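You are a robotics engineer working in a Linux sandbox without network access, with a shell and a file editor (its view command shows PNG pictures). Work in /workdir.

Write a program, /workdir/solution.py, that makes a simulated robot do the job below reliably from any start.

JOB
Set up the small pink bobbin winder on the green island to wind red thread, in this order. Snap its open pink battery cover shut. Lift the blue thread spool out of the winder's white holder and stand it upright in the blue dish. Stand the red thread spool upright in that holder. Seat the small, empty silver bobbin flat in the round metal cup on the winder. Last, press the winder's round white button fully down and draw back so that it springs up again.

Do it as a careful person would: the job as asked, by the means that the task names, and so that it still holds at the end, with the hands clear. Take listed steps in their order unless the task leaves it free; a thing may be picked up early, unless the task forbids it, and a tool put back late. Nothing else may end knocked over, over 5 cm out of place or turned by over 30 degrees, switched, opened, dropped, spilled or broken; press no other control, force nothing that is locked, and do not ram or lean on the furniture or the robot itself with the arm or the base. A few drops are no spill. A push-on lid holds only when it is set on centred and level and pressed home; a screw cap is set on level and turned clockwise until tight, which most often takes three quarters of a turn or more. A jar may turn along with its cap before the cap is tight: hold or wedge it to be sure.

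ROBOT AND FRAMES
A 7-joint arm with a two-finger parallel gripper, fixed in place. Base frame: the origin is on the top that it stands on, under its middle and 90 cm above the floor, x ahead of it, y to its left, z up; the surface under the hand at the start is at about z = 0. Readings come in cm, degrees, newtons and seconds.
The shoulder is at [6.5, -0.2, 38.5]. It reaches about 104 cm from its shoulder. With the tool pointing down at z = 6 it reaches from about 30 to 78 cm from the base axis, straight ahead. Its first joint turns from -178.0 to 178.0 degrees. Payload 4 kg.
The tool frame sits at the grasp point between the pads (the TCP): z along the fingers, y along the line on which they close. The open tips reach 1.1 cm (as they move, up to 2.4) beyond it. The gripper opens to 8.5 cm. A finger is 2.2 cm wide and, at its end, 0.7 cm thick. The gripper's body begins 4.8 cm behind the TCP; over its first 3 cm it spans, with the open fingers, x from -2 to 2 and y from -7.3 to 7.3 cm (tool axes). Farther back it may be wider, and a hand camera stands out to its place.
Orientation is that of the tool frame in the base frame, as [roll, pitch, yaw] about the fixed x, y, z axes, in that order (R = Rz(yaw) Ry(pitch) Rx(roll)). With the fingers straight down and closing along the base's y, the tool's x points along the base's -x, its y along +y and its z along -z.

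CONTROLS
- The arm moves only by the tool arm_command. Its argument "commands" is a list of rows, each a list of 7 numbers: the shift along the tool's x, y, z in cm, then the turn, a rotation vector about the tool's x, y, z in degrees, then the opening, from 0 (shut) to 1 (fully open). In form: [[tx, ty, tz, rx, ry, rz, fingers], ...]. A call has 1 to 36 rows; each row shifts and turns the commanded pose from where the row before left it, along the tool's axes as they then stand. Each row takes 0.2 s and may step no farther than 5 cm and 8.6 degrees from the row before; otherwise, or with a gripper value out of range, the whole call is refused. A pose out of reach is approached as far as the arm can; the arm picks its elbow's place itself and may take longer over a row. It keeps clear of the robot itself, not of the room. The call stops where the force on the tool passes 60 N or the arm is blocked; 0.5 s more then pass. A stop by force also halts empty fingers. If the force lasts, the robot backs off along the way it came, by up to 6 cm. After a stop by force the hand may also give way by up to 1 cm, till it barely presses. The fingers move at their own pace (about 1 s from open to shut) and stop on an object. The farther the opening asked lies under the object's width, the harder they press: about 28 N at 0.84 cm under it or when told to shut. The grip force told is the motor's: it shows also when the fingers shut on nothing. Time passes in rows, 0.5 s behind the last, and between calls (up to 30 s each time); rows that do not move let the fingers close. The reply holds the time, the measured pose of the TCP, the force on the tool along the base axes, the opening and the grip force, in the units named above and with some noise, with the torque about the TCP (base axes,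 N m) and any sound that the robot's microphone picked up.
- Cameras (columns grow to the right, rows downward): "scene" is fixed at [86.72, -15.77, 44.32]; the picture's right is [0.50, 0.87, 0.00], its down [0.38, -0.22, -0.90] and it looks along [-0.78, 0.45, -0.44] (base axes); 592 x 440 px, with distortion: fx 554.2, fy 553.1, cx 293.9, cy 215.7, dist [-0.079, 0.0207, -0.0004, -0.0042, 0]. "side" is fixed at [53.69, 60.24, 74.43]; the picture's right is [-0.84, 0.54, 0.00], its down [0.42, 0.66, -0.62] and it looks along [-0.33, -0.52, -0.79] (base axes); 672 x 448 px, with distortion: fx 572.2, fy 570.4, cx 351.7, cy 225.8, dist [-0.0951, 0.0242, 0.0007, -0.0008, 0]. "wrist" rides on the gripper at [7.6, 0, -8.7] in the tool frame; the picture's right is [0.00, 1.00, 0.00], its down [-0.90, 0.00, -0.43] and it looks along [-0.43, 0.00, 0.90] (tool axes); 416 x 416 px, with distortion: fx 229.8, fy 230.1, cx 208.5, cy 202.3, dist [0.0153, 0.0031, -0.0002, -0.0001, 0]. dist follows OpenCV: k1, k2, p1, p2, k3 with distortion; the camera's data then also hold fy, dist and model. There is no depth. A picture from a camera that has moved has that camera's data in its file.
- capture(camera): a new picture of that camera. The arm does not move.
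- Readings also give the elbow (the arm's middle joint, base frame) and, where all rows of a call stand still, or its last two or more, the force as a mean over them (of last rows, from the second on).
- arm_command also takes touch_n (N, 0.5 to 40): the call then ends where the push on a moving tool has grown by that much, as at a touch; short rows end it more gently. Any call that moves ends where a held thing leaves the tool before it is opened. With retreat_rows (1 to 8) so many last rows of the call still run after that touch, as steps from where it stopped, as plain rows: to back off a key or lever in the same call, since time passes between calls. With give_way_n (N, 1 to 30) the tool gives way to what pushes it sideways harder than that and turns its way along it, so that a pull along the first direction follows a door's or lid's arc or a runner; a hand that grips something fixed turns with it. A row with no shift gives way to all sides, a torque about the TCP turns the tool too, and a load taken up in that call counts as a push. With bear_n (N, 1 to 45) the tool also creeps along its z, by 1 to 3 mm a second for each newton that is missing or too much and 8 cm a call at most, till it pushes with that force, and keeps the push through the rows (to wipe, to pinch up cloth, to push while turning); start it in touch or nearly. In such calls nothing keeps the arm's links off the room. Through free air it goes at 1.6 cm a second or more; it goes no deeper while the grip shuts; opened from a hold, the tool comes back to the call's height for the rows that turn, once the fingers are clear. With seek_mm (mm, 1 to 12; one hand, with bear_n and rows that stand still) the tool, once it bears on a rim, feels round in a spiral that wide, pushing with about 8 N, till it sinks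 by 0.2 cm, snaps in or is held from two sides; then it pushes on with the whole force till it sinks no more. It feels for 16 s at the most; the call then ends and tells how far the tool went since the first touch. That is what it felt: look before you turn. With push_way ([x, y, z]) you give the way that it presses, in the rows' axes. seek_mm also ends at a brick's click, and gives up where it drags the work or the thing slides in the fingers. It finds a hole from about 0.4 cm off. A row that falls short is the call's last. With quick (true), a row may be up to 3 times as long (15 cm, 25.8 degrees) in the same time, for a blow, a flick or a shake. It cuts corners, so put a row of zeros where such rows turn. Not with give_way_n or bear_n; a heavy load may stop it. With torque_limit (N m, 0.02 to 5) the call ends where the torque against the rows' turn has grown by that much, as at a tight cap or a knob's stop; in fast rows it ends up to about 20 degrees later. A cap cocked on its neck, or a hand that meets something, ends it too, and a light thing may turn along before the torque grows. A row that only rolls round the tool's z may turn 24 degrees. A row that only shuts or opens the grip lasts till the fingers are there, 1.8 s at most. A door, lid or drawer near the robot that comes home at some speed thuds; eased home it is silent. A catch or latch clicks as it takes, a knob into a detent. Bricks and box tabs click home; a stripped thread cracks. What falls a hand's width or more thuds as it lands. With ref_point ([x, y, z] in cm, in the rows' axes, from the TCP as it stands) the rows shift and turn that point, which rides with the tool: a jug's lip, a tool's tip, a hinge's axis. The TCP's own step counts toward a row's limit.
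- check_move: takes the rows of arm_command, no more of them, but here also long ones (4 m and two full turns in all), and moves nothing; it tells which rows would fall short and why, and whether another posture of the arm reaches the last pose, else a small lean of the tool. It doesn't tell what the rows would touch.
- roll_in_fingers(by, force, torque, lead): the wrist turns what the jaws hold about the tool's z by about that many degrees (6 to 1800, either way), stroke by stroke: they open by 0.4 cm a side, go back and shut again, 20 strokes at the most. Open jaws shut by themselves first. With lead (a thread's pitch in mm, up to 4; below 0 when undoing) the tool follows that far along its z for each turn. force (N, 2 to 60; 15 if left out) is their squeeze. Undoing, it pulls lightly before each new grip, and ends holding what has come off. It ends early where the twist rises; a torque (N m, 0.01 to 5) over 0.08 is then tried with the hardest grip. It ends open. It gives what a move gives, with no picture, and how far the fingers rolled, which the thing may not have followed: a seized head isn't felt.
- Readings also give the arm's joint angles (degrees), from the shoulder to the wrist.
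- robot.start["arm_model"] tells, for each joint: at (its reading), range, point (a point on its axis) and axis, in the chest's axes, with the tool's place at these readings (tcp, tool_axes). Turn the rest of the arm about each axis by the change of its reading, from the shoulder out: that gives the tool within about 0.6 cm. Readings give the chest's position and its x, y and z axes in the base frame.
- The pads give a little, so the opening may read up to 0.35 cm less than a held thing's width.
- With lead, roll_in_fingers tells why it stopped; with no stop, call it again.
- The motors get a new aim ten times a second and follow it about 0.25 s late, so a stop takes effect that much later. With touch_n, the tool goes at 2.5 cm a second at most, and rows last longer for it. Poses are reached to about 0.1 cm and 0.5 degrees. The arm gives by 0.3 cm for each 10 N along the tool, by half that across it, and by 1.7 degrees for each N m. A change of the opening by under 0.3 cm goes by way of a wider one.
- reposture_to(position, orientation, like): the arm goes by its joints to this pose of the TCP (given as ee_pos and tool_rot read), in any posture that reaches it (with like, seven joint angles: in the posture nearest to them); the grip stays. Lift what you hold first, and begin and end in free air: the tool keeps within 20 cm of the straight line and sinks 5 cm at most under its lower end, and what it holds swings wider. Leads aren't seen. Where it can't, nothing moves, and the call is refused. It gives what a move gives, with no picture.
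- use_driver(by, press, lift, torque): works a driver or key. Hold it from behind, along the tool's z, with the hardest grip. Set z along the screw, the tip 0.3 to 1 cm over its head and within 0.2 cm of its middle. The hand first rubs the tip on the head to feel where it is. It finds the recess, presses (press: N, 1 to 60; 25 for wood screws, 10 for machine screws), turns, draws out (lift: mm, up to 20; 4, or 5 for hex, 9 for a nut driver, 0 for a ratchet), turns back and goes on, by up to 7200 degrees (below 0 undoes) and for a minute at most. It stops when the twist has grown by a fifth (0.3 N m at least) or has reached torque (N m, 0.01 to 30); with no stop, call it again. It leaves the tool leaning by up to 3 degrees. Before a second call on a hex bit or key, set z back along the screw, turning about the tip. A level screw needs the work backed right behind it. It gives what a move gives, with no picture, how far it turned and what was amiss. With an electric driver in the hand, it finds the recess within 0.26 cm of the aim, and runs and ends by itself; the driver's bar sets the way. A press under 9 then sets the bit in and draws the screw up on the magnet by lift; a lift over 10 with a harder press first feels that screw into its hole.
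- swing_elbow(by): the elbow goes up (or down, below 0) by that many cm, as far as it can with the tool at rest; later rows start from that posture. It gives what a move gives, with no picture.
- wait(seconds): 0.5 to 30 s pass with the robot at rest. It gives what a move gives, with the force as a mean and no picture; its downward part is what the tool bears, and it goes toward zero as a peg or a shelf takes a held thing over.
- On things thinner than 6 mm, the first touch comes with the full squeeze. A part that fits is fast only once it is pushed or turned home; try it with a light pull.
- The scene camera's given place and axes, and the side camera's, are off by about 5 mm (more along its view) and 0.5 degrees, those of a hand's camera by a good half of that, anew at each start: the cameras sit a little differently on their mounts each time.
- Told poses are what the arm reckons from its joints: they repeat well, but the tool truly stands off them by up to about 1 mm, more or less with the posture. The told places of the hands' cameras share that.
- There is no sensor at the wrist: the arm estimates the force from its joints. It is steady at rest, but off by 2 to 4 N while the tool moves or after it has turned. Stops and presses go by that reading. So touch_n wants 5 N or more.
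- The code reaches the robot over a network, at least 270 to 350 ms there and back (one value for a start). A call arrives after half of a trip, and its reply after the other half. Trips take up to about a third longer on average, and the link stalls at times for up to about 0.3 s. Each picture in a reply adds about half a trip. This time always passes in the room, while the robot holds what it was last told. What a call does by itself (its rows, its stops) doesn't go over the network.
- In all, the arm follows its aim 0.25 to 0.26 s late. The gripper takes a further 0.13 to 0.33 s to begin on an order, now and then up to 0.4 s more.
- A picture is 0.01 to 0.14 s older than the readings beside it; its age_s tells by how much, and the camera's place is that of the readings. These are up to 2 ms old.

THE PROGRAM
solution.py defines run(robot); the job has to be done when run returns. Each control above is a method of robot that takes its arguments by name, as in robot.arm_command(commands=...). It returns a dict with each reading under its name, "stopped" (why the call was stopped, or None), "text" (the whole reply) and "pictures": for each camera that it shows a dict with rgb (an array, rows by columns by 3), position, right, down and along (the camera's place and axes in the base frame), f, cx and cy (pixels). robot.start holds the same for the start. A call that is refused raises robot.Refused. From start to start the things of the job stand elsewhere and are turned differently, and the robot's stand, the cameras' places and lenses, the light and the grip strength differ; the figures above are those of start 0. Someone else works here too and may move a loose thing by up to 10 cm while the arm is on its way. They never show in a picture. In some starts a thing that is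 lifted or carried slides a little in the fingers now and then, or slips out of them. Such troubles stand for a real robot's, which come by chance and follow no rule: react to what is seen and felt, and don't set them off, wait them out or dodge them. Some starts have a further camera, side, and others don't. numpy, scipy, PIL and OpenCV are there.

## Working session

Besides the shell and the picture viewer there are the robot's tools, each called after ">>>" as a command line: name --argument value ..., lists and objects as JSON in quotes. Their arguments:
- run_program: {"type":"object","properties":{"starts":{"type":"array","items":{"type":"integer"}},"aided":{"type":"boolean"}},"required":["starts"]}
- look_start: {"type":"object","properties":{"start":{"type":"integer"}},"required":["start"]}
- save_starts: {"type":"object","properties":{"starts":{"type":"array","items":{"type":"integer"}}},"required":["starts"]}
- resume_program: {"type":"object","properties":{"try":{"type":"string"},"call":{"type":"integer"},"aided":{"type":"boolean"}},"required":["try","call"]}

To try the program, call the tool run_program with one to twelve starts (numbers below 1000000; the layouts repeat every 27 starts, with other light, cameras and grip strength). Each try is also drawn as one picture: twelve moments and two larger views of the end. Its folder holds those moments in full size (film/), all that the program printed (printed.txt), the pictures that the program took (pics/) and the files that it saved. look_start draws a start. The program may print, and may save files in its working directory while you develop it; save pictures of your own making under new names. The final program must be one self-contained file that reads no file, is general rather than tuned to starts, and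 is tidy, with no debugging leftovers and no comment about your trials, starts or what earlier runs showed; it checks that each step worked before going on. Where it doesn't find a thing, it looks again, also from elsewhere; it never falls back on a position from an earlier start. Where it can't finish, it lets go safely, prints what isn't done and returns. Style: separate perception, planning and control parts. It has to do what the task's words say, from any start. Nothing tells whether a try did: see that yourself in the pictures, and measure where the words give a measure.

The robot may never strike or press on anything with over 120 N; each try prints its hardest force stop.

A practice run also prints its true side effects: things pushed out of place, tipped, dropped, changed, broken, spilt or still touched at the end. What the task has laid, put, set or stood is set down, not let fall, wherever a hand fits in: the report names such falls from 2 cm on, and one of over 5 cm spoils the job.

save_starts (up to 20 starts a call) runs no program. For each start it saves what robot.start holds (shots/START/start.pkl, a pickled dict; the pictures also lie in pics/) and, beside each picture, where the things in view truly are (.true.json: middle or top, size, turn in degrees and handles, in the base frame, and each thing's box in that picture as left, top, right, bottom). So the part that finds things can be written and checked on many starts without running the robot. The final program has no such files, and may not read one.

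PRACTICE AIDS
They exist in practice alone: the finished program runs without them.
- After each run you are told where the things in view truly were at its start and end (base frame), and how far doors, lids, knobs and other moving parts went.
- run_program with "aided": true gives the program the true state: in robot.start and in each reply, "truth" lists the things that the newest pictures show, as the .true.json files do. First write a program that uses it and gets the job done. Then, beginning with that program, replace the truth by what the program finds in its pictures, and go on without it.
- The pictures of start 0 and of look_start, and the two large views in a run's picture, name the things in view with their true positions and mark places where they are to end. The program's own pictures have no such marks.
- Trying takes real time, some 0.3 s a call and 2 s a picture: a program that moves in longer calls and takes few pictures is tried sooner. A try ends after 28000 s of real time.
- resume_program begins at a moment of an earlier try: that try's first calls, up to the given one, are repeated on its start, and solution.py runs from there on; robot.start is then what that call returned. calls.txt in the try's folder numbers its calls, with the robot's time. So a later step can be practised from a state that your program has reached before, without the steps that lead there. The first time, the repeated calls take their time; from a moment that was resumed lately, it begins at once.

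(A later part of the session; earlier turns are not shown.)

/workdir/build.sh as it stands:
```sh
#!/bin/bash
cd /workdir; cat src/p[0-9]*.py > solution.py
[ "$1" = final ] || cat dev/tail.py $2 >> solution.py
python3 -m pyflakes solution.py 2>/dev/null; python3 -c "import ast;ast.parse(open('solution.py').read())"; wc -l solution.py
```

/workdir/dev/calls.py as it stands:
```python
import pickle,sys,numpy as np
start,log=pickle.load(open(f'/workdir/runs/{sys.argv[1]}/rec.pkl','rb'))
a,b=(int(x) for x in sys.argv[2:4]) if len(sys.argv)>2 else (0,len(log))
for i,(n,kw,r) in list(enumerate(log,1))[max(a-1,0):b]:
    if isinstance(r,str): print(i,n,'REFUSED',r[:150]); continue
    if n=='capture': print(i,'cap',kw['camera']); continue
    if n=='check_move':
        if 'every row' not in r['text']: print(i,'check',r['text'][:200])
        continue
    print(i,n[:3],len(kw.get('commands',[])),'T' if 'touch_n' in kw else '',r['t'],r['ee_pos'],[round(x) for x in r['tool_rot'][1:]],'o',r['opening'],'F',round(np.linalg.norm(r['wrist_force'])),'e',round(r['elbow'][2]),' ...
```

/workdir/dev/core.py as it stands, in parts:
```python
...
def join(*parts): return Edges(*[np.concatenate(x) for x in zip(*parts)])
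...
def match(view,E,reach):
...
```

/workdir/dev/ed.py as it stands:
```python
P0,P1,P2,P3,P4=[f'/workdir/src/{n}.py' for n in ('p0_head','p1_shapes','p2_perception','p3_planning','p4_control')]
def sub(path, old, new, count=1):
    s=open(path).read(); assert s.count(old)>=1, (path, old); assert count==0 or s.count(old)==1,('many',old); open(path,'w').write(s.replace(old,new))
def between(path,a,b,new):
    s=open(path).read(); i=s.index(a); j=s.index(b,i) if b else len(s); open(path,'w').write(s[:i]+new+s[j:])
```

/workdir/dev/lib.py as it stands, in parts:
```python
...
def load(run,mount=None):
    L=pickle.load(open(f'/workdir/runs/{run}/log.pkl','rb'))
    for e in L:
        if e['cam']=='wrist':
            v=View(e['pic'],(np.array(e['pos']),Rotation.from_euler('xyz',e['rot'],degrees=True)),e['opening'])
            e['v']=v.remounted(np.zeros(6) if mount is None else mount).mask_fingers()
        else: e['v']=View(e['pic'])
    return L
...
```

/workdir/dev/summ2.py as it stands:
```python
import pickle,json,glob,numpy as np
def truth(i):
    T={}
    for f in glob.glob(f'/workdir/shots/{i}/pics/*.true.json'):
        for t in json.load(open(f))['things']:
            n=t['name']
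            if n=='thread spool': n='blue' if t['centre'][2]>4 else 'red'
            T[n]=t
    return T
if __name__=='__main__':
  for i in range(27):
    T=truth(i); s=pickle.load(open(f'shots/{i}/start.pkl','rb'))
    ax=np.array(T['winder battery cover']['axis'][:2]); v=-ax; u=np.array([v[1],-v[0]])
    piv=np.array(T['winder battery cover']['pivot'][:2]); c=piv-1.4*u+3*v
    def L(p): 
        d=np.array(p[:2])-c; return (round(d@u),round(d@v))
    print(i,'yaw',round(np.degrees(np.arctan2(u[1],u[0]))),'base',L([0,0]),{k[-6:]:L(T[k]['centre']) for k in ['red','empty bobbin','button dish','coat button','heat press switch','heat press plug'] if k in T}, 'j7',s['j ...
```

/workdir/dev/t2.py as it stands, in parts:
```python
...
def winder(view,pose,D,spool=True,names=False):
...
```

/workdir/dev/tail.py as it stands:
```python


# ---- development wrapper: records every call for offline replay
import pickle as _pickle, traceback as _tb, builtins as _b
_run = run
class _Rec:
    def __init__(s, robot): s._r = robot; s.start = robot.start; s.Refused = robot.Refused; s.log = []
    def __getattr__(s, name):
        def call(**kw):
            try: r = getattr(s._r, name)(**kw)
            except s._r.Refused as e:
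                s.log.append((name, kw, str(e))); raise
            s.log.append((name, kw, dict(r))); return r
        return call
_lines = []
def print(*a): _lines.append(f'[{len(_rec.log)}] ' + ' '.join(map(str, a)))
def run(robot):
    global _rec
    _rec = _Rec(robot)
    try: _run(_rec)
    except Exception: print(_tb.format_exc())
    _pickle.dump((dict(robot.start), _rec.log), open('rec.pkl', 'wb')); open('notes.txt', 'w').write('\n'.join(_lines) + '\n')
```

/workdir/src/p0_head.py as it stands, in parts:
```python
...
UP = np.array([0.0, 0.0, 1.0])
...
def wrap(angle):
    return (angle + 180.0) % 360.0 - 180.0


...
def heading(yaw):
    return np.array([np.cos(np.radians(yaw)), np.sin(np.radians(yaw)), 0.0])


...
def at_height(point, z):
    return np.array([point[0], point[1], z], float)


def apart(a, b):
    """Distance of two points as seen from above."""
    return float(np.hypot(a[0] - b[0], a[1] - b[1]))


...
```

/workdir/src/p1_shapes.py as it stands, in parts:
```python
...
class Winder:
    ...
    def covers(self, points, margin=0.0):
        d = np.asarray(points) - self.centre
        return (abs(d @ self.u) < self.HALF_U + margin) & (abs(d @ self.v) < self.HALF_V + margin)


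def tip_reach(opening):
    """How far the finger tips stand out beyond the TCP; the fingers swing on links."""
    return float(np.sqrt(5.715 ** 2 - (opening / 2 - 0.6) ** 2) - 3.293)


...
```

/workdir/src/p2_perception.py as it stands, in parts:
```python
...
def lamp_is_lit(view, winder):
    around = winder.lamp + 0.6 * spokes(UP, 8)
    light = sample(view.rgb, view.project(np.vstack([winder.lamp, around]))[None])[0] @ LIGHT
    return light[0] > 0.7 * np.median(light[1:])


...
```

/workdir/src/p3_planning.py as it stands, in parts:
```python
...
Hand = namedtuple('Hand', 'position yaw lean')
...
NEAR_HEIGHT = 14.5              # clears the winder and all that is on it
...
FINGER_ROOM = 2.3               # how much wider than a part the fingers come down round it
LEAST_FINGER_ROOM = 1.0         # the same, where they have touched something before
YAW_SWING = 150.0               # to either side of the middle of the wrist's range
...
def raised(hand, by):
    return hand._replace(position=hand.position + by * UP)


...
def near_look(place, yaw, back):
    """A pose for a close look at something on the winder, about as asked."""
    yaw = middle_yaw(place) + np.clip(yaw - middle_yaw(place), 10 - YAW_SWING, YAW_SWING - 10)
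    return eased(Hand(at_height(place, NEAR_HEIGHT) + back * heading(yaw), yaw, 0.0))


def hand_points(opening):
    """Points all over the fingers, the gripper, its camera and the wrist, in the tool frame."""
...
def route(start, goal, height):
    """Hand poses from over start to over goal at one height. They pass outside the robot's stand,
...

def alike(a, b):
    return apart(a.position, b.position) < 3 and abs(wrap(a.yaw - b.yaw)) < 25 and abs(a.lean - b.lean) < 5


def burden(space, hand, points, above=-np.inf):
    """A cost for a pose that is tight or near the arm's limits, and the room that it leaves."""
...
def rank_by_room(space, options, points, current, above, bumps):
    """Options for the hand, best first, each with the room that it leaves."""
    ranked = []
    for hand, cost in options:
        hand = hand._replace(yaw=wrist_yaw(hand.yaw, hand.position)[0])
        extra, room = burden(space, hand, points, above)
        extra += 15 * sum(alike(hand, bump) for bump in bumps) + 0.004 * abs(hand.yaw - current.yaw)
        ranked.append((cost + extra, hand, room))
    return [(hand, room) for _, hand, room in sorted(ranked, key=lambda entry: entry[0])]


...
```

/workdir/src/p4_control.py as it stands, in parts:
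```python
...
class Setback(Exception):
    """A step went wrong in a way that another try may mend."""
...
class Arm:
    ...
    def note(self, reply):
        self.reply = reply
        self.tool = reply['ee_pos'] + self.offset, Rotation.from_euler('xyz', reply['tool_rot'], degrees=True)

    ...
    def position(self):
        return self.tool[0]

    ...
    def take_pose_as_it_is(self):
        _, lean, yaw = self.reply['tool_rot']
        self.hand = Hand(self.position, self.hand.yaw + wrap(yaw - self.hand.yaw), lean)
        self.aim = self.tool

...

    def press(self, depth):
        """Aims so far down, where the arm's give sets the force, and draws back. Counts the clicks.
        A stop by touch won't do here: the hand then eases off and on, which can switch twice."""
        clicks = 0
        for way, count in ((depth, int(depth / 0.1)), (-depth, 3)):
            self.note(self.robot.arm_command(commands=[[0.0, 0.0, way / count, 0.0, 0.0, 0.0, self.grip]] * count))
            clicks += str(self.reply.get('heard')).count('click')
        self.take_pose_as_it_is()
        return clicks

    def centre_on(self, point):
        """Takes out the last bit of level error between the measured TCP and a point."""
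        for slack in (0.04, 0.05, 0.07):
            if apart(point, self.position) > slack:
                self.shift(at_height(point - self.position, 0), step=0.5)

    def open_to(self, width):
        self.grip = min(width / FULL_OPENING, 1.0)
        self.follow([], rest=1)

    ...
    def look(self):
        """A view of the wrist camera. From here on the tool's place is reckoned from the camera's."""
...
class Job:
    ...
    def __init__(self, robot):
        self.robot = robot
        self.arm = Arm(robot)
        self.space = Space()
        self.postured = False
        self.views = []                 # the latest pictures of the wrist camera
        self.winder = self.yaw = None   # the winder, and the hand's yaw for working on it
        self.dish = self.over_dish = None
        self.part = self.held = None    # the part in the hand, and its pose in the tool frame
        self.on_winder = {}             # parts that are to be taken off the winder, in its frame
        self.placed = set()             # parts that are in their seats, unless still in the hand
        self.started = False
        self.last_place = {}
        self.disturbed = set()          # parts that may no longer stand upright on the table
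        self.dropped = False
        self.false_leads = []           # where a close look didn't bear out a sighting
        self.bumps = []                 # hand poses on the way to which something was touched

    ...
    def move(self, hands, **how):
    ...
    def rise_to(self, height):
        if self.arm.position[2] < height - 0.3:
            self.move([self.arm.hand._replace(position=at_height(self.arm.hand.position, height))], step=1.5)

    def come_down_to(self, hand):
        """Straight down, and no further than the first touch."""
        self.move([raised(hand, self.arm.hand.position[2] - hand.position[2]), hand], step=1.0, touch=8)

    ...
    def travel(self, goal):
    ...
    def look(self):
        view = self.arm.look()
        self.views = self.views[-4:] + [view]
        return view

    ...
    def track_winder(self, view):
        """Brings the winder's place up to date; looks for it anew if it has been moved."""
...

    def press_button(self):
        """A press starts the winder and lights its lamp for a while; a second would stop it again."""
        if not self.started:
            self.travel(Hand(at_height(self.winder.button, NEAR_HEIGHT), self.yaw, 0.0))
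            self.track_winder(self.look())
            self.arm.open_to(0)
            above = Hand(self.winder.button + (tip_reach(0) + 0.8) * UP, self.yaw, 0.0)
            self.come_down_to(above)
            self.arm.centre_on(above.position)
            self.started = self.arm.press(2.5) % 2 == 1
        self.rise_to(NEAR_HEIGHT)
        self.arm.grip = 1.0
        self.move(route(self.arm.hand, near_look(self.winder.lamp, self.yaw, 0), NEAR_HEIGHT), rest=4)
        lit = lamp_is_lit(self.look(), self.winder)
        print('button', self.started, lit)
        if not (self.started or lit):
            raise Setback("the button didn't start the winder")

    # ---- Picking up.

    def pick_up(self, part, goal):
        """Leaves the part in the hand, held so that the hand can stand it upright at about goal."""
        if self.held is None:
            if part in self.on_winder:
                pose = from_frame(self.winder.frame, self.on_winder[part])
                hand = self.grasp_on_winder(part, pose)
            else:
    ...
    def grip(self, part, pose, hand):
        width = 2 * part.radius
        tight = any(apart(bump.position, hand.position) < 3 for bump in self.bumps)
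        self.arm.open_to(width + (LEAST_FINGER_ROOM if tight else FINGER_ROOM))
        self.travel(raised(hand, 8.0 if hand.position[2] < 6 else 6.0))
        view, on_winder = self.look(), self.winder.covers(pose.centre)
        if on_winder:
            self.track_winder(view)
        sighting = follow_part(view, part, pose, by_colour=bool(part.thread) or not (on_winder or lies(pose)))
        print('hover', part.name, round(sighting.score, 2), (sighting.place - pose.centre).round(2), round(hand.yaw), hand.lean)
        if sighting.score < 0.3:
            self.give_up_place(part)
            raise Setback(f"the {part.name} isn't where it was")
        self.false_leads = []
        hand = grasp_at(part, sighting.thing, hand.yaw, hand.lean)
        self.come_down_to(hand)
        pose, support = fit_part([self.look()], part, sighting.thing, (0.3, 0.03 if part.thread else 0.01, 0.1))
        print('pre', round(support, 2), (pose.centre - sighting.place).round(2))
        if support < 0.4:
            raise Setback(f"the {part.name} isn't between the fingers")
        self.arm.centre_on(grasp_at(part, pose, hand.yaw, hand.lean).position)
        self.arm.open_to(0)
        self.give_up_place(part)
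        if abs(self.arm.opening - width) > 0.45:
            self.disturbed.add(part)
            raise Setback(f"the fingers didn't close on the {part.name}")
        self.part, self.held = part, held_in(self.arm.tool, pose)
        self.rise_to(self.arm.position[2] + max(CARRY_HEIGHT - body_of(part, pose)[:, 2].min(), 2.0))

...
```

>>> resume_program --try "025_start5424" --call 169

```text
start 5424: the program ran to its end; ended at 1399 s after 240 calls; force stops 0; side effects: none; picture: runs/026_start5424/film.png
truly, at the start (base frame, cm): winder battery cover middle [6.0, -50.0, 7.2], turned to 90.0 degrees (shut 0.0, open 90.0); thread spool middle [4.5, -46.5, 6.1], turned -90.0 degrees; button dish middle [29.0, -57.4, 1.8], turned -107.0 degrees; thread spool middle [3.6, -26.3, 2.5], turned 119.0 degrees; winder spool holder top [4.5, -46.5, 3.6], turned 0.0 degrees; empty bobbin middle [15.8, -30.8, 0.6], turned -106.0 degrees; inside of the winder spindle top [13.5, -46.5, 4.1], turned 0.0 degrees; winder button middle [13.8, -50.7, 3.9], slid to -0.0 (shut 0.0, open 0.3); heat press plug middle [-20.8, -59.5, 12.7], turned 90.0 degrees; coat button middle [-10.0, -35.3, 0.2], turned -90.0 degrees; heat press cord middle [-14.5, -62.1, 2.5]; rechargeable battery middle [6.1, -50.9, 4.3], turned 0.0 degrees; bobbin winder middle [9.0, -48.3, 3.0], turned 0.0 degrees; heat press switch middle [8.9, -68.7, 15.9], turned to -0.0 degrees (shut 0.0, open 50.0); winder spindle middle [13.5, -46.5, 4.1], turned to 0.0 degrees (shut 0.0, open 360.0)
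truly, at the end (base frame, cm): winder battery cover middle [6.0, -51.8, 5.0], turned to 0.0 degrees (shut 0.0, open 90.0); thread spool middle [29.0, -57.5, 2.9], turned -74.0 degrees; button dish middle [29.0, -57.4, 1.8], turned -107.0 degrees; thread spool middle [4.7, -46.7, 6.1], turned 27.0 degrees; winder spool holder top [4.7, -46.6, 3.6], turned -2.0 degrees; empty bobbin middle [13.6, -46.9, 4.7], turned 0.0 degrees; inside of the winder spindle top [13.7, -47.0, 4.1], turned -2.0 degrees; winder button middle [13.8, -51.2, 3.9], slid to -0.0 (shut 0.0, open 0.3); winder spindle middle [13.7, -47.0, 4.1], turned to 10938.3 degrees (shut 0.0, open 360.0); bobbin winder middle [9.1, -48.6, 3.0], turned -2.0 degrees; heat press dial middle [14.1, -68.7, 5.5], turned to 0.0 degrees (shut 0.0, open 180.0); heat press switch middle [8.9, -68.7, 15.9], turned to -0.0 degrees (shut 0.0, open 50.0); coat button middle [-10.0, -35.3, 0.2], turned -90.0 degrees; heat press cord middle [-14.5, -62.1, 2.5]; heat press middle [1.5, -83.8, 8.5], turned 90.0 degrees; heat press plug middle [-20.8, -59.5, 12.7], turned 90.0 degrees
truly, parts that move: winder battery cover turns from 0 (shut) to 90 (open) degrees: 90 at the start, -0 to 90 on the way, 0 at the end; winder button slides from 0 (shut) to 3 (open) mm: -0 at the start, -0 to 3.1 on the way, -0 at the end; heat press switch turns from 0 (shut) to 50 (open) degrees: -0 at the start, -0 to -0 on the way, -0 at the end; winder spindle turns from 0 (shut) to 360 (open) degrees: 0 at the start, 0 to 10938.3 on the way, 10938.3 at the end; heat press dial turns from 0 (shut) to 180 (open) degrees: 0 at the start, 0 to 0 on the way, 0 at the end; heat press lid turns from 0 (shut) to 58 (open) degrees: 57.7 at the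 start, 57.7 to 57.7 on the way, 57.7 at the end; top island drawer slides from 0 (shut) to 408 (open) mm: 0 at the start, 0 to 0 on the way, 0 at the end
```

```bash
cd /workdir; cat runs/026_start5424/notes.txt; ls runs/026_start5424
```

```text
A off [ 0.01 -0.11] F 29 z 6.15 heard click / None held 0 after 0 
A off [ 0.08 -0.05] F 30 z 6.16 heard click / None held 0 after 0 
A off [ 0.09 -0.02] F 32 z 6.16 heard click / None held 0 after 0 
A off [-0.08  0.08] F 29 z 6.16 heard click / None held 0 after 0 
A off [-0.09 -0.02] F 30 z 6.17 heard click / None held 0 after 0 
A off [0.   0.11] F 29 z 6.17 heard click / None held 0 after 0 
A off [0.03 0.07] F 29 z 6.16 heard click / None held 0 after 0 
A off [0.03 0.08] F 29 z 6.17 heard click / None held 0 after 0 
A off [0.09 0.09] F 30 z 6.15 heard click, click / None held 0 after 0 
A off [0.11 0.05] F 29 z 6.16 heard click / None held 0 after 0 
B off [ 0.01 -0.05] F -0 z 7.26 heard click /  held - after 0 
B off [ 0.02 -0.06] F 0 z 7.28 heard click /  held - after 0 
B off [ 0.02 -0.11] F -0 z 7.2 heard click /  held - after 0 
B off [ 0.09 -0.01] F -0 z 7.2 heard click /  held - after 0 
B off [-0.07  0.03] F -0 z 7.16 heard click, click /  held - after 0 
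B off [-0.07 -0.06] F 0 z 7.21 heard click /  held - after 0 
B off [-0.09  0.11] F 1 z 7.28 heard click /  held - after 0 
B off [0.03 0.1 ] F 0 z 7.21 heard click /  held - after 0 
B off [0.04 0.07] F 0 z 7.22 heard click /  held - after 0 
B off [0.06 0.01] F 0 z 7.28 heard click /  held - after 0 
C off [ 0.06 -0.05] F 29 z 6.15 heard click / None held 0 after 0 
C off [-0.04  0.07] F 29 z 6.16 heard click / None held 0 after 0 
C off [-0.05 -0.02] F 29 z 6.15 heard click / None held 0 after 0 
C off [-0.05 -0.12] F 30 z 6.15 heard click / None held 0 after 0 
C off [-0.07  0.07] F 29 z 6.15 heard click / None held 0 after 0 
C off [-0.08  0.11] F 30 z 6.17 heard click / None held 0 after 0 
C off [-0.11  0.01] F 30 z 6.17 heard click / None held 0 after 0 
C off [0.04 0.1 ] F 31 z 6.17 heard click / None held 0 after 0 
C off [0.07 0.11] F 32 z 6.16 heard click / None held 0 after 0 
C off [0.08 0.  ] F 29 z 6.14 heard click / None held 0 after 0 
D off [ 0.   -0.09] F -1 z 7.27 heard click /  held - after 0 
D off [ 0.08 -0.02] F -0 z 7.19 heard click /  held - after 0 
D off [-0.    0.12] F 0 z 7.21 heard click /  held - after 0 
D off [-0.01 -0.11] F 0 z 7.19 heard click /  held - after 0 
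D off [-0.05 -0.01] F -0 z 7.31 heard click /  held - after 0 
D off [-0.07 -0.1 ] F -1 z 7.19 heard click /  held - after 0 
D off [-0.08 -0.  ] F -1 z 7.22 heard click /  held - after 0 
D off [0.   0.06] F -0 z 7.21 heard click /  held - after 0 
D off [0.03 0.05] F -1 z 7.16 heard click /  held - after 0 
D off [0.08 0.09] F -2 z 7.19 heard click /  held - after 0 
calls.txt
film
film.png
lamps.png
notes.txt
pics
printed.txt
solution.py
```

View /workdir/runs/026_start5424/lamps.png

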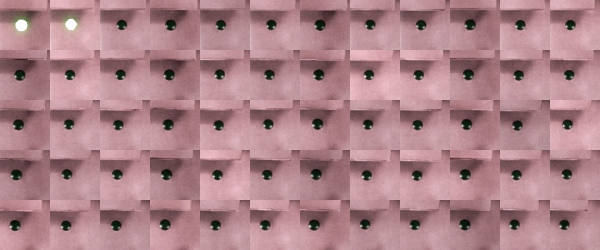

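```bash
cd /workdir; PYTHONPATH=dev python3 - <<'E'
from ed import *
s=open(P4).read()
a=s.index("    def press_button(self):"); b=s.index("    # ---- Picking up.")
s=s[:a]+'''    def press_button(self):
        """A press starts the winder and lights its lamp, unless the switch bounces. Once the winder
        has run its course the lamp stays dark, so a few presses that clicked will do as well."""
        self.travel(Hand(at_height(self.winder.button, NEAR_HEIGHT), self.yaw, 0.0))
        self.track_winder(self.look())
        self.arm.open_to(0)
        above = Hand(self.winder.button + (tip_reach(0) + 0.8) * UP, self.yaw, 0.0)
        self.come_down_to(above)
        self.arm.centre_on(above.position)
        self.presses += self.arm.press(2.5)
        self.rise_to(NEAR_HEIGHT)
        self.arm.grip = 1.0
        self.move(route(self.arm.hand, near_look(self.winder.lamp, self.yaw, 0), NEAR_HEIGHT), rest=4)
        if not lamp_is_lit(self.look(), self.winder) and self.presses < 3:
            raise Setback("the winder doesn't run")

'''+s[b:]
open(P4,'w').write(s)
sub(P4,"        self.started = False\n","        self.presses = 0\n")
a=open(P4).read()
i=a.index("    def press(self, depth):"); j=a.index("    def centre_on(self, point):")
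a=a[:i]+'''    def press(self, depth):
        """Aims so far down, where the arm's give sets the force, draws back and tells whether it clicked.
        A stop by touch won't do here: the hand then eases off and on, which can switch twice."""
        clicked = False
        for way, count in ((depth, int(depth / 0.1)), (-depth, 3)):
            self.note(self.robot.arm_command(commands=[[0.0, 0.0, way / count, 0.0, 0.0, 0.0, self.grip]] * count))
            clicked |= 'click' in str(self.reply.get('heard'))
        self.take_pose_as_it_is()
        return clicked

'''+a[j:]
open(P4,'w').write(a)
E
./build.sh; python3 dev/calls.py 025_start5418 104 225 | grep -v -E "check|cap " | cut -c1-110 | awk 'NR<=200' | grep -E -B2 -A1 "stopped|STOP|touch|F [0-9]{2}" | head -50; sed -n '/\[106\]/,/\[240\]/p' runs/025_start5418/notes.txt | grep -E "room|hover|pre|held" | cut -c1-150
```

```text
1889 solution.py
115 arm 1  264.6 [42.44, 11.12, 29.06] [0, 160] o 5.12 F 2 e 55 j7 -149  
116 arm 14  268.2 [67.3, 7.69, 29.03] [28, 166] o 5.12 F 4 e 49 j7 -151  
117 arm 20 T 273.1 [67.25, 7.77, 20.55] [28, 165] o 5.15 F 3 e 44 j7 -148 stopped in row 11: the force on the 
118 arm 7  275.3 [67.3, 7.68, 21.51] [28, 165] o 5.12 F 1 e 45 j7 -150  
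--
149 arm 14  335.4 [67.45, 7.7, 28.95] [20, 180] o 3.85 F 2 e 55 j7 -139  
150 arm 20 T 343.1 [67.44, 7.7, 12.67] [20, 180] o 3.85 F 2 e 45 j7 -132  
152 arm 13 T 345.9 [67.27, 7.6, 10.37] [20, 180] o 3.85 F 2 e 44 j7 -130 stopped in row 5: the force on the to
153 arm 9  348.5 [67.25, 7.59, 14.48] [20, 180] o 3.85 F 1 e 46 j7 -132  
--
186 arm 14  415.5 [67.82, 7.7, 28.85] [10, -180] o 3.88 F 2 e 53 j7 -146  
187 arm 20 T 423.2 [67.78, 7.66, 12.56] [10, -180] o 3.88 F 2 e 43 j7 -141  
189 arm 13 T 425.8 [67.66, 7.47, 11.2] [10, -180] o 3.88 F 1 e 42 j7 -140 stopped in row 5: the force on the t
190 arm 9  428.4 [67.67, 7.51, 14.4] [10, -180] o 3.88 F 2 e 44 j7 -141  
[106] room [(-195, 28.0, -1.4), (-180, 28.0, -1.9), (-195, 35.0, -2.3), (-195, 20.0, -2.3)]
[140] room [(-180, 20.0, -0.8), (-195, 20.0, -0.6), (-165, 28.0, -0.9), (-165, 20.0, -1.0)]
[151] hover red spool 0.99 [-0.09 -0.1  -0.  ] -180 20.0
[175] room [(-180, 10.0, -0.8), (-165, 28.0, -0.6), (-180, 0.0, -1.6), (120, 35.0, -0.9)]
[188] hover red spool 0.99 [-0.05 -0.1   0.  ] -180 10.0
[211] room [(-165, 28.0, -0.6), (120, 35.0, -0.9), (-180, 0.0, -1.6), (120, 10.0, -0.9)]
[223] hover red spool 0.98 [-0.06 -0.1   0.  ] -165 28.0
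[225] pre 0.71 [-0.08 -0.01  0.02]
[230] held 0.87 [ 0.02 -0.02  0.  ] 28.0
[236] held 0.91 [ 0.01 -0.01 -0.  ] 28.0
[238] held 0.85 [ 0.02 -0.01  0.  ] 27.2
[267] room [(-120, 10.0, 2.5), (-150, 10.0, 2.8), (-135, 10.0, 2.4), (-105, 10.0, 1.9)]
[274] hover bobbin 0.73 [ 0.22  0.11 -0.  ] -120 10.0
[276] pre 0.86 [ 0.09  0.   -0.  ]
[280] held 0.94 [ 0.01 -0.02 -0.  ] 9.8
[284] held 0.97 [ 0. -0. -0.] 9.6
[286] held 0.97 [-0.01  0.01 -0.  ] 9.5
```

```bash
cd /workdir/dev; cat t31.py; python3 calls.py 025_start5418 112 119 | cut -c1-150;  python3 calls.py 025_start5418 148 153 | cut -c1-150; python3 calls.py 025_start5418 185 190 | cut -c1-150; python3 calls.py 025_start5418 218 228 | cut -c1-150
```

```text
from replay import *
run=sys.argv[1]; start,log=pickle.load(open(f'/workdir/runs/{run}/rec.pkl','rb')); ims=[]
sc=float(sys.argv[2])
for i in map(int,sys.argv[3:]):
    im=list(log[i-1][2]['pictures'].values())[0]['rgb'].copy(); im=cv2.resize(im,None,fx=sc,fy=sc,interpolation=cv2.INTER_CUBIC); cv2.putText(im,str(i),(4,16),0,.55,(255,0,0),2); ims.append(im)
sheet(ims,'a.png',1700)
113 arm 19  262.3 [42.44, 11.12, 29.05] [0, 160] o 8.53 F 2 e 55 j7 -149  
114 cap wrist
115 arm 1  264.6 [42.44, 11.12, 29.06] [0, 160] o 5.12 F 2 e 55 j7 -149  
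116 arm 14  268.2 [67.3, 7.69, 29.03] [28, 166] o 5.12 F 4 e 49 j7 -151  
117 arm 20 T 273.1 [67.25, 7.77, 20.55] [28, 165] o 5.15 F 3 e 44 j7 -148 stopped in row 11: the force on the tool changed b 
118 arm 7  275.3 [67.3, 7.68, 21.51] [28, 165] o 5.12 F 1 e 45 j7 -150  
119 cap scene
148 arm 1  331.8 [49.93, -7.93, 29.02] [0, -120] o 3.85 F 2 e 63 j7 -59  
149 arm 14  335.4 [67.45, 7.7, 28.95] [20, 180] o 3.85 F 2 e 55 j7 -139  
150 arm 20 T 343.1 [67.44, 7.7, 12.67] [20, 180] o 3.85 F 2 e 45 j7 -132  
151 cap wrist
152 arm 13 T 345.9 [67.27, 7.6, 10.37] [20, 180] o 3.85 F 2 e 44 j7 -130 stopped in row 5: the force on the tool changed by 
153 arm 9  348.5 [67.25, 7.59, 14.48] [20, 180] o 3.85 F 1 e 46 j7 -132  
185 swi 0  411.9 [49.55, -8.14, 29.07] [0, -120] o 3.88 F 2 e 56 j7 -51  
186 arm 14  415.5 [67.82, 7.7, 28.85] [10, -180] o 3.88 F 2 e 53 j7 -146  
187 arm 20 T 423.2 [67.78, 7.66, 12.56] [10, -180] o 3.88 F 2 e 43 j7 -141  
188 cap wrist
189 arm 13 T 425.8 [67.66, 7.47, 11.2] [10, -180] o 3.88 F 1 e 42 j7 -140 stopped in row 5: the force on the tool changed by 
190 arm 9  428.4 [67.67, 7.51, 14.4] [10, -180] o 3.88 F 2 e 44 j7 -141  
218 cap wrist
219 arm 1  484.7 [49.14, -8.35, 29.02] [0, -120] o 3.85 F 3 e 63 j7 -58  
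220 swi 0  486.4 [49.13, -8.34, 28.97] [0, -120] o 3.85 F 2 e 54 j7 -48  
221 arm 13  489.9 [67.33, 7.51, 29.03] [28, -165] o 3.85 F 2 e 53 j7 -114  
222 arm 20 T 497.7 [67.44, 7.4, 12.52] [28, -165] o 3.85 F 2 e 43 j7 -105  
223 cap wrist
224 arm 13 T 502.8 [67.32, 7.28, 4.5] [28, -165] o 3.85 F 1 e 37 j7 -102  
225 cap wrist
226 arm 3  504.7 [67.2, 7.34, 4.49] [28, -165] o 3.85 F 2 e 37 j7 -102  
227 arm 3  506.1 [67.32, 7.28, 4.48] [28, -165] o 3.85 F 2 e 37 j7 -102  
228 arm 1  507.7 [67.32, 7.27, 4.48] [28, -165] o 2.75 F 2 e 37 j7 -102  
```

```bash
cd /workdir/dev; python3 t31.py 025_start5418 1 119 120 151 223; cd ..; for d in runs/*; do n=${d##*start}; [ $((n%27)) = 18 ] && { echo $d; grep -E "room|Setback" $d/notes.txt 2>/dev/null| cut -c1-110 | head -8; }; done
```

```text
runs/011_start18
[76] Setback: the arm didn't get where it was sent (stopped in row 16: the force on the tool passed its limit 
[95] Setback: the arm didn't get where it was sent (stopped in row 16: the force on the tool passed its limit 
[114] Setback: the arm didn't get where it was sent (stopped in row 16: the force on the tool passed its limit
[133] Setback: the arm didn't get where it was sent (stopped in row 16: the force on the tool passed its limit
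[152] Setback: the arm didn't get where it was sent (stopped in row 16: the force on the tool passed its limit
[171] Setback: the arm didn't get where it was sent (stopped in row 16: the force on the tool passed its limit
[190] Setback: the arm didn't get where it was sent (stopped in row 16: the force on the tool passed its limit
[209] Setback: the arm didn't get where it was sent (stopped in row 16: the force on the tool passed its limit
runs/012_start18
[47] room [(75, 0.0, 1.6), (30, 0.0, 1.0), (-15, 0.0, 1.2), (15, 0.0, 0.9)]
[93] room [(-150, 28.0, 0.9), (-165, 20.0, -0.1), (-165, 28.0, 0.0), (-135, 28.0, 0.2)]
[147] room [(-105, 0.0, 1.9), (-105, 10.0, 2.5), (-120, 10.0, 2.9), (-135, 10.0, 3.2)]
[156] Setback: the bobbin isn't between the fingers.
[170] room [(45, 0.0, 4.1), (60, 0.0, 3.5), (-60, 0.0, 3.4), (-75, 0.0, 3.6)]
runs/013_start18
runs/025_start5418
[53] room [(-30, 0.0, 3.1), (-45, 0.0, 2.9), (-60, 0.0, 3.0), (-15, 0.0, 2.9)]
[106] room [(-195, 28.0, -1.4), (-180, 28.0, -1.9), (-195, 35.0, -2.3), (-195, 20.0, -2.3)]
[117] Setback: the arm didn't get where it was sent (stopped in row 11: the force on the tool changed by as mu
[140] room [(-180, 20.0, -0.8), (-195, 20.0, -0.6), (-165, 28.0, -0.9), (-165, 20.0, -1.0)]
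[152] Setback: the arm didn't get where it was sent (stopped in row 5: the force on the tool changed by as muc
[175] room [(-180, 10.0, -0.8), (-165, 28.0, -0.6), (-180, 0.0, -1.6), (120, 35.0, -0.9)]
[189] Setback: the arm didn't get where it was sent (stopped in row 5: the force on the tool changed by as muc
[211] room [(-165, 28.0, -0.6), (120, 35.0, -0.9), (-180, 0.0, -1.6), (120, 10.0, -0.9)]
```

View /workdir/dev/a.png

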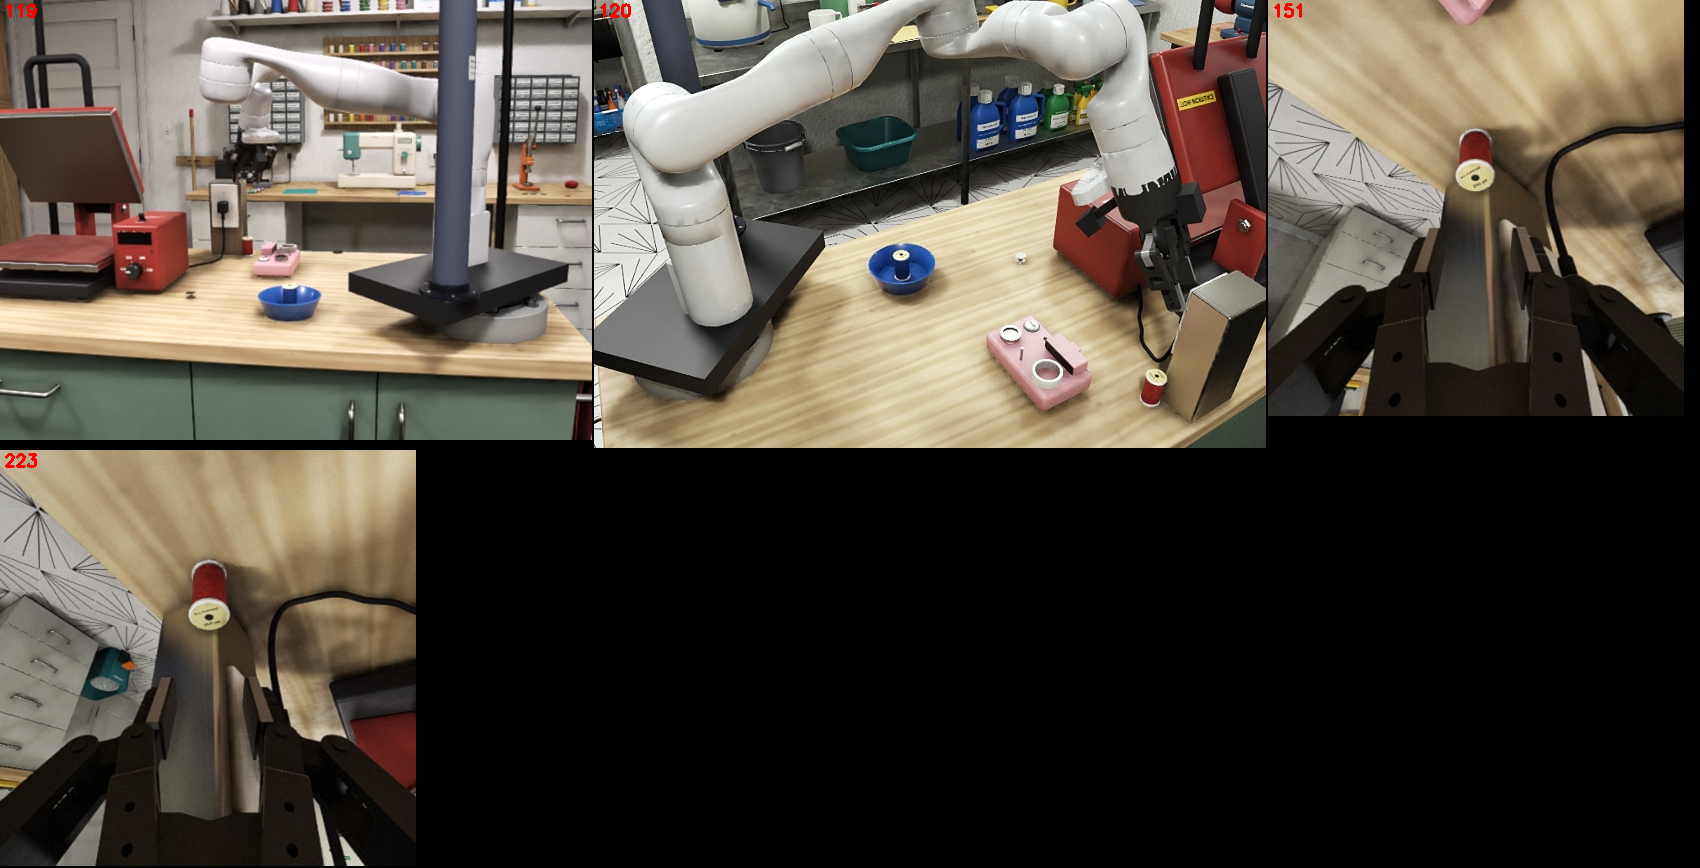

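```bash
cd /workdir; PYTHONPATH=dev python3 - <<'E'
from ed import *
sub(P3,'''def alike(a, b):
    return apart(a.position, b.position) < 3 and abs(wrap(a.yaw - b.yaw)) < 25 and abs(a.lean - b.lean) < 5
''','''def no_better(hand, bump):
    """Whether a pose is much like one that touched something, and leans no further away from it."""
    return apart(hand.position, bump.position) < 3 and abs(wrap(hand.yaw - bump.yaw)) < 25 and hand.lean < bump.lean + 5
''')
sub(P3,"sum(alike(hand, bump) for bump in bumps)","sum(no_better(hand, bump) for bump in bumps)")
sub(P3,"# the same, where they have touched something before","# the same, in a tight spot")
sub(P4,'''        tight = any(apart(bump.position, hand.position) < 3 for bump in self.bumps)
        self.arm.open_to(width + (LEAST_FINGER_ROOM if tight else FINGER_ROOM))
        self.travel(raised(hand, 8.0 if hand.position[2] < 6 else 6.0))
        view, on_winder = self.look(), self.winder.covers(pose.centre)
''','''        on_winder = self.winder.covers(pose.centre)
        tight = (any(apart(bump.position, hand.position) < 3 for bump in self.bumps)
                 or not on_winder and burden(self.space, hand, hand_points(width + FINGER_ROOM))[1] < 0)
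        self.arm.open_to(width + (LEAST_FINGER_ROOM if tight else FINGER_ROOM))
        self.travel(raised(hand, 8.0 if hand.position[2] < 6 else 6.0))
        view = self.look()
''')
E
grep -nE "calibr" runs/025_start5420/notes.txt; sed -n '/\[152\]/,$p' runs/025_start5420/notes.txt | cut -c1-120; python3 dev/calls.py 025_start5420 168 176 | cut -c1-100; cd dev; python3 t31.py 025_start5420 1.3 171 177 196
```

```text
2:[24] calibrated [29.81 31.02 45.21] [ 0.11 -0.13 -0.15 -0.11 -0.26  0.04] 0.92
[152] room [(60, 25.0, 1.3), (60, 18.0, 0.4), (45, 25.0, 0.7), (75, 25.0, 0.7)]
[158] hover bobbin 0.77 [-0.11  0.02 -0.  ] 60 25.0
[160] pre 0.67 [-0.05  0.02 -0.  ]
[164] held 0.69 [ 0. -0. -0.] 24.6
[168] held 0.88 [-0.01 -0.03 -0.  ] 24.4
[168] winder 0.7 [ 0.04 -0.   -0.02]
[170] held 0.81 [-0.01 -0.01 -0.  ] 24.3
[170] winder 0.59 [-0.05  0.1  -0.04]
[173] bobbin stopped [-0.04  0.    0.57]
[175] held 0.75 [ 0.   -0.01  0.  ] 24.3
[175] winder 0.56 [-0.04 -0.05 -0.07]
[178] bobbin stopped [ 0.03 -0.03  0.56]
[180] held 0.72 [ 0. -0.  0.] 24.2
[180] winder 0.58 [ 0.02  0.03 -0.01]
[182] bobbin stopped [ 0.11 -0.1   0.54]
[184] held 0.69 [0. 0. 0.] 24.2
[184] winder 0.57 [ 0.03 -0.03  0.05]
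[186] bobbin stopped [-0.07  0.09  0.55]
[188] held 0.75 [-0. -0. -0.] 24.3
[188] winder 0.59 [-0.02 -0.01 -0.05]
[190] bobbin stopped [0.17 0.15 0.53]
[192] held 0.69 [0. 0. 0.] 24.2
[192] winder 0.6 [0.01 0.02 0.06]
[194] bobbin stopped [-0.1  -0.14  0.57]
[196] held 0.69 [-0. -0.  0.] 24.2
[196] winder 0.56 [ 0.02 -0.    0.01]
[198] bobbin stopped [ 0.22 -0.14  0.06]
[205] seat bobbin 0.93 [0.13 0.  ]
[207] winder 0.79 [ 0.03 -0.07  0.04]
[215] button True True
[215] The winder is set up.
168 cap wrist
169 arm 7 T 388.1 [25.62, 32.79, 8.24] [25, -45] o 1.89 F 0 e 46 j7 -9  
170 cap wrist
171 arm 3  390.0 [25.72, 32.76, 8.24] [25, -45] o 1.89 F 0 e 46 j7 -9  
172 arm 3  391.5 [25.61, 32.69, 8.24] [25, -45] o 1.89 F 1 e 46 j7 -8  
173 arm 18 T 393.5 [25.64, 32.7, 7.78] [25, -45] o 1.89 F 1 e 46 j7 -8 stopped in row 6: the force o
174 arm 3 T 395.0 [25.6, 32.69, 8.23] [24, -45] o 1.89 F 1 e 47 j7 -9  
175 cap wrist
176 arm 3  397.0 [25.66, 32.76, 8.24] [24, -45] o 1.89 F 1 e 47 j7 -9  Traceback (most recent call last):
  File "/workdir/dev/t31.py", line 5, in <module>
    im=list(log[i-1][2]['pictures'].values())[0]['rgb'].copy(); im=cv2.resize(im,None,fx=sc,fy=sc,interpolation=cv2.INTER_CUBIC); cv2.putText(im,str(i),(4,16),0,.55,(255,0,0),2); ims.append(im)
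       ~~~~~~~~~~~~~~~~~~~~~~~~~~~~~~~~~~~~~~^^^
IndexError: list index out of range
```

View /workdir/dev/a.png

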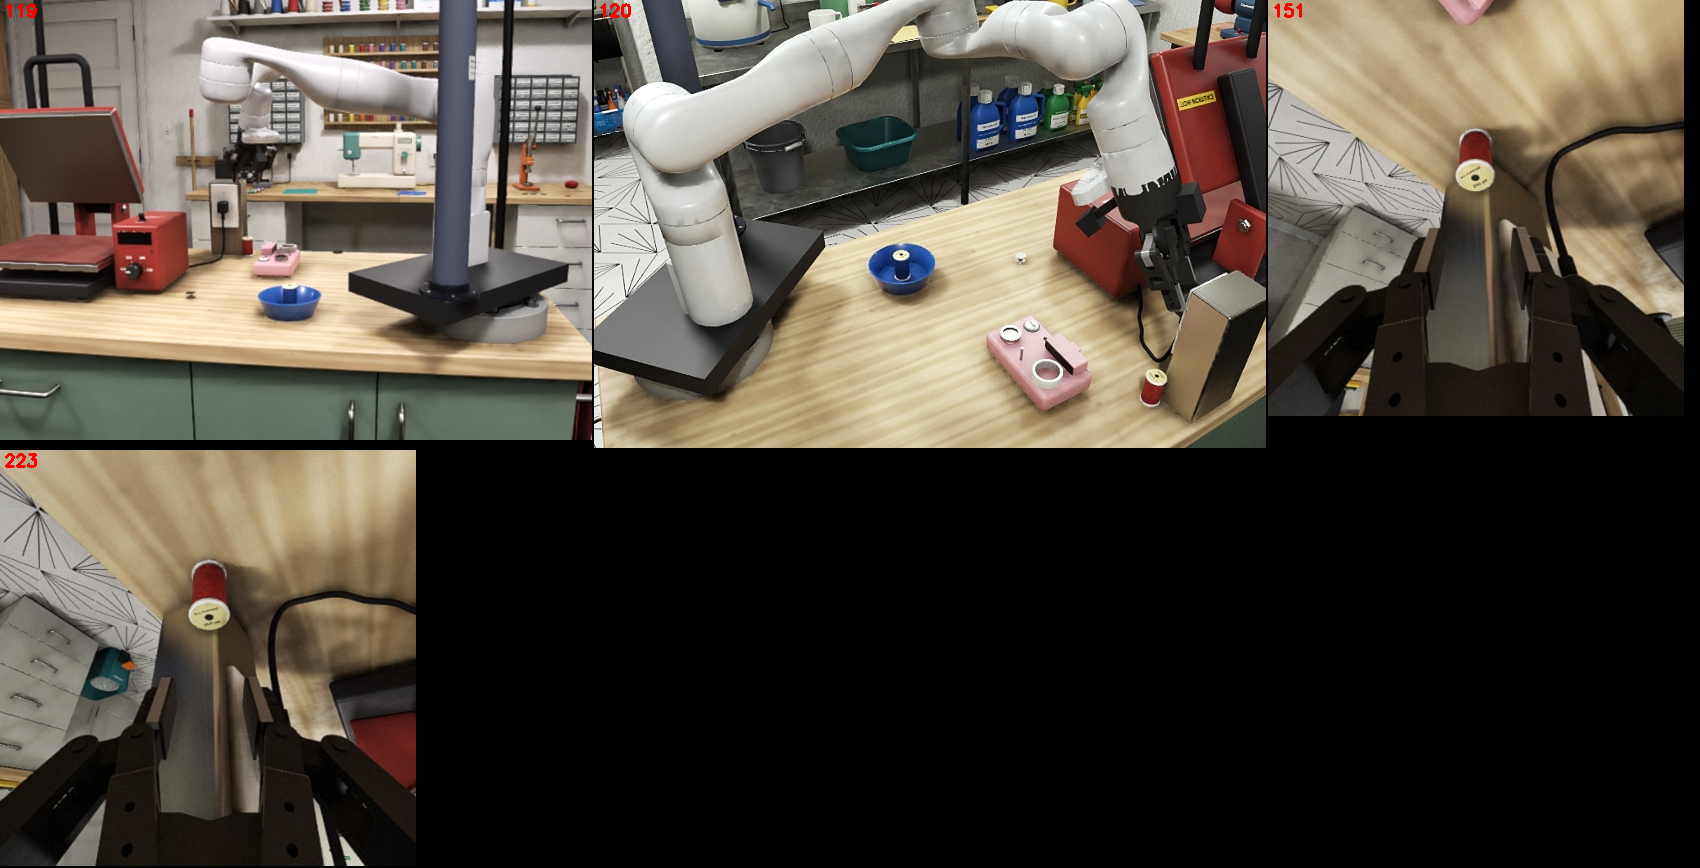

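```bash
cd /workdir/dev; cat > t61.py <<'E'
from lib import *
import re
rows=[]
for d in sorted(glob.glob('/workdir/runs/0[12]*_start*')):
    if not glob.glob(d+'/rec.pkl') or d.split('/')[-1]<'014': continue
    start,log=pickle.load(open(d+'/rec.pkl','rb')); seq=[]
    for l in open(d+'/notes.txt'):
        m=re.match(r'\[(\d+)\] bobbin stopped \[(.*)\]',l)
        if m:
            r=log[int(m[1])-1][2]; _,lean,yaw=r['tool_rot']; v=np.array(m[2].split(),float)
            seq.append((round(v@heading(yaw),2),round(v@heading(yaw+90),2),v[2]))
    if seq: rows.append((round(lean),d.split('/')[-1],seq))
n=0
for lean,name,seq in sorted(rows):
    if abs(lean)>5 or len(seq)>1: print(lean,name,' '.join(f"({a:.2f},{b:.2f}){'x' if z>.25 else ' OK'}" for a,b,z in seq))
    else: n+=1
print('upright, first go:',n)
E
python3 t61.py
```

```text
-1 020_start48 (-0.13,0.06)x (-0.10,0.03)x (0.15,0.03)x (-0.13,-0.01)x (-0.03,0.19)x (0.08,-0.08) OK
-1 020_start70 (-0.05,0.04)x (-0.10,0.03)x (0.09,0.01)x (-0.15,0.03)x (0.04,0.23)x (0.01,-0.07) OK
0 022_start1001 (0.06,0.06)x (0.06,0.00) OK
7 022_start517 (-0.03,0.06)x (-0.00,0.04)x (0.18,0.04)x (-0.09,0.06) OK
8 025_start5415 (0.04,-0.01) OK (-0.09,-0.00) OK
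9 015_start52 (0.01,0.05) OK
9 024_start517 (0.08,0.06) OK
10 015_start53 (0.00,0.02) OK
10 020_start54 (-0.05,0.02) OK
10 020_start64 (0.03,-0.01) OK
10 020_start73 (-0.06,0.01) OK
10 020_start79 (0.05,-0.01) OK
10 025_start5418 (-0.02,-0.04) OK
17 022_start203 (0.03,-0.02) OK
17 024_start2701 (0.08,-0.03) OK
18 025_start5404 (0.04,0.07)x (0.02,-0.01)x (0.21,0.01) OK
22 024_start2726 (0.09,0.11)x (0.04,0.10)x (0.13,0.07)x (-0.05,0.11)x
24 016_start101 (0.01,-0.01) OK
24 016_start74 (-0.10,0.03)x (0.06,-0.05) OK
24 025_start5420 (-0.03,-0.03)x (0.04,0.00)x (0.15,0.01)x (-0.11,0.01)x (0.01,0.23)x (0.03,-0.17)x (0.25,0.06) OK
25 024_start2715 (0.02,0.07) OK
25 024_start2719 (0.02,0.02) OK
25 024_start2720 (-0.06,0.02) OK
upright, first go: 33
```

```bash
cd /workdir; cat > build.sh <<'E'
#!/bin/bash
cd /workdir; cat src/p[0-9]*.py > solution.py
if [ "$1" = final ]; then
  sed -i -E "/^ *print\('(seek|room|calibrated|winder|located|hover|pre|held|dish|blue stopped|in dish|seat)',/d; /^ *print\(self.part.name, 'stopped'/d" solution.py
else cat dev/tail.py $2 >> solution.py; fi
python3 -m pyflakes solution.py 2>/dev/null; python3 -c "import ast;ast.parse(open('solution.py').read())"; wc -l solution.py
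E
./build.sh final; grep -n "print(" solution.py; grep -nE "open\(|pickle|truth|aided" solution.py; awk 'length>120{print FNR": "length": "$0}' solution.py; python3 - <<'E'
import ast,re
s=open('/workdir/solution.py').read(); t=ast.parse(s)
names=[n.name for n in ast.walk(t) if isinstance(n,(ast.FunctionDef,ast.ClassDef))]
names+=[x.id for n in t.body if isinstance(n,ast.Assign) for tg in n.targets for x in ast.walk(tg) if isinstance(x,ast.Name)]
for c in t.body:
    if isinstance(c,ast.ClassDef):
        names+=[x.id for n in c.body if isinstance(n,ast.Assign) for tg in n.targets for x in ast.walk(tg) if isinstance(x,ast.Name)]
names+=re.findall(r'self\.(\w+) *=',s)
print('used once:',sorted({n for n in names if len(re.findall(r'\b'+n+r'\b',s))<2}))
for f in ast.walk(t):
    if isinstance(f,ast.FunctionDef):
        st={x.id for x in ast.walk(f) if isinstance(x,ast.Name) and isinstance(x.ctx,ast.Store)}|{a.arg for a in f.args.args}
        ld={x.id for x in ast.walk(f) if isinstance(x,ast.Name) and isinstance(x.ctx,ast.Load)}
        if st-ld-{'_','self'}: print(f.name,st-ld-{'_','self'})
E
grep -n -B3 "^# =====" solution.py | head -30
```

```text
1857 solution.py
1352:                print(f'Setback: {why}.')
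1854:        print('The winder is set up.')
1856:        print(f"Gave up, as {why}. Not done: {', '.join(name for name, _ in steps)}.")
840: 124:                       *[radius * spokes(UP, 16) - z * UP for radius, z in ((3.8, 9.5), (3.8, 12), (4.6, 14.5), (4.8, 19))]])
1463: 122:             backing = [lead.score for lead in leads if lead.thing is not None and apart(lead.place, sighting.place) < 2.5]
used once: []
51-    return np.cos(angles) * first + np.sin(angles) * np.cross(axis, first)
52-
53-
54:# ======================================================================== shapes
--
156-    return one + [hull * (1, -1, 1) for hull in one] + [corners((-3.0, 2.0), (-3, 3), (-6.2, -8.0))]
157-
158-
159:# ==================================================================== perception
--
753-
754-    xy, support = fit(lambda x: [(view, outline(view, x)) for view in views], seat[:2], (play, play), (3, 2, 2))
755-    return support > 0.58 and apart(xy, seat) < play + 0.15
756:# ====================================================================== planning
--
1172-    return [option(spot, yaw) for spot in sorted(spots, key=cost_of)[:24] for yaw in range(0, 360, 30)]
1173-
1174-
1175:# ======================================================================= control
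```

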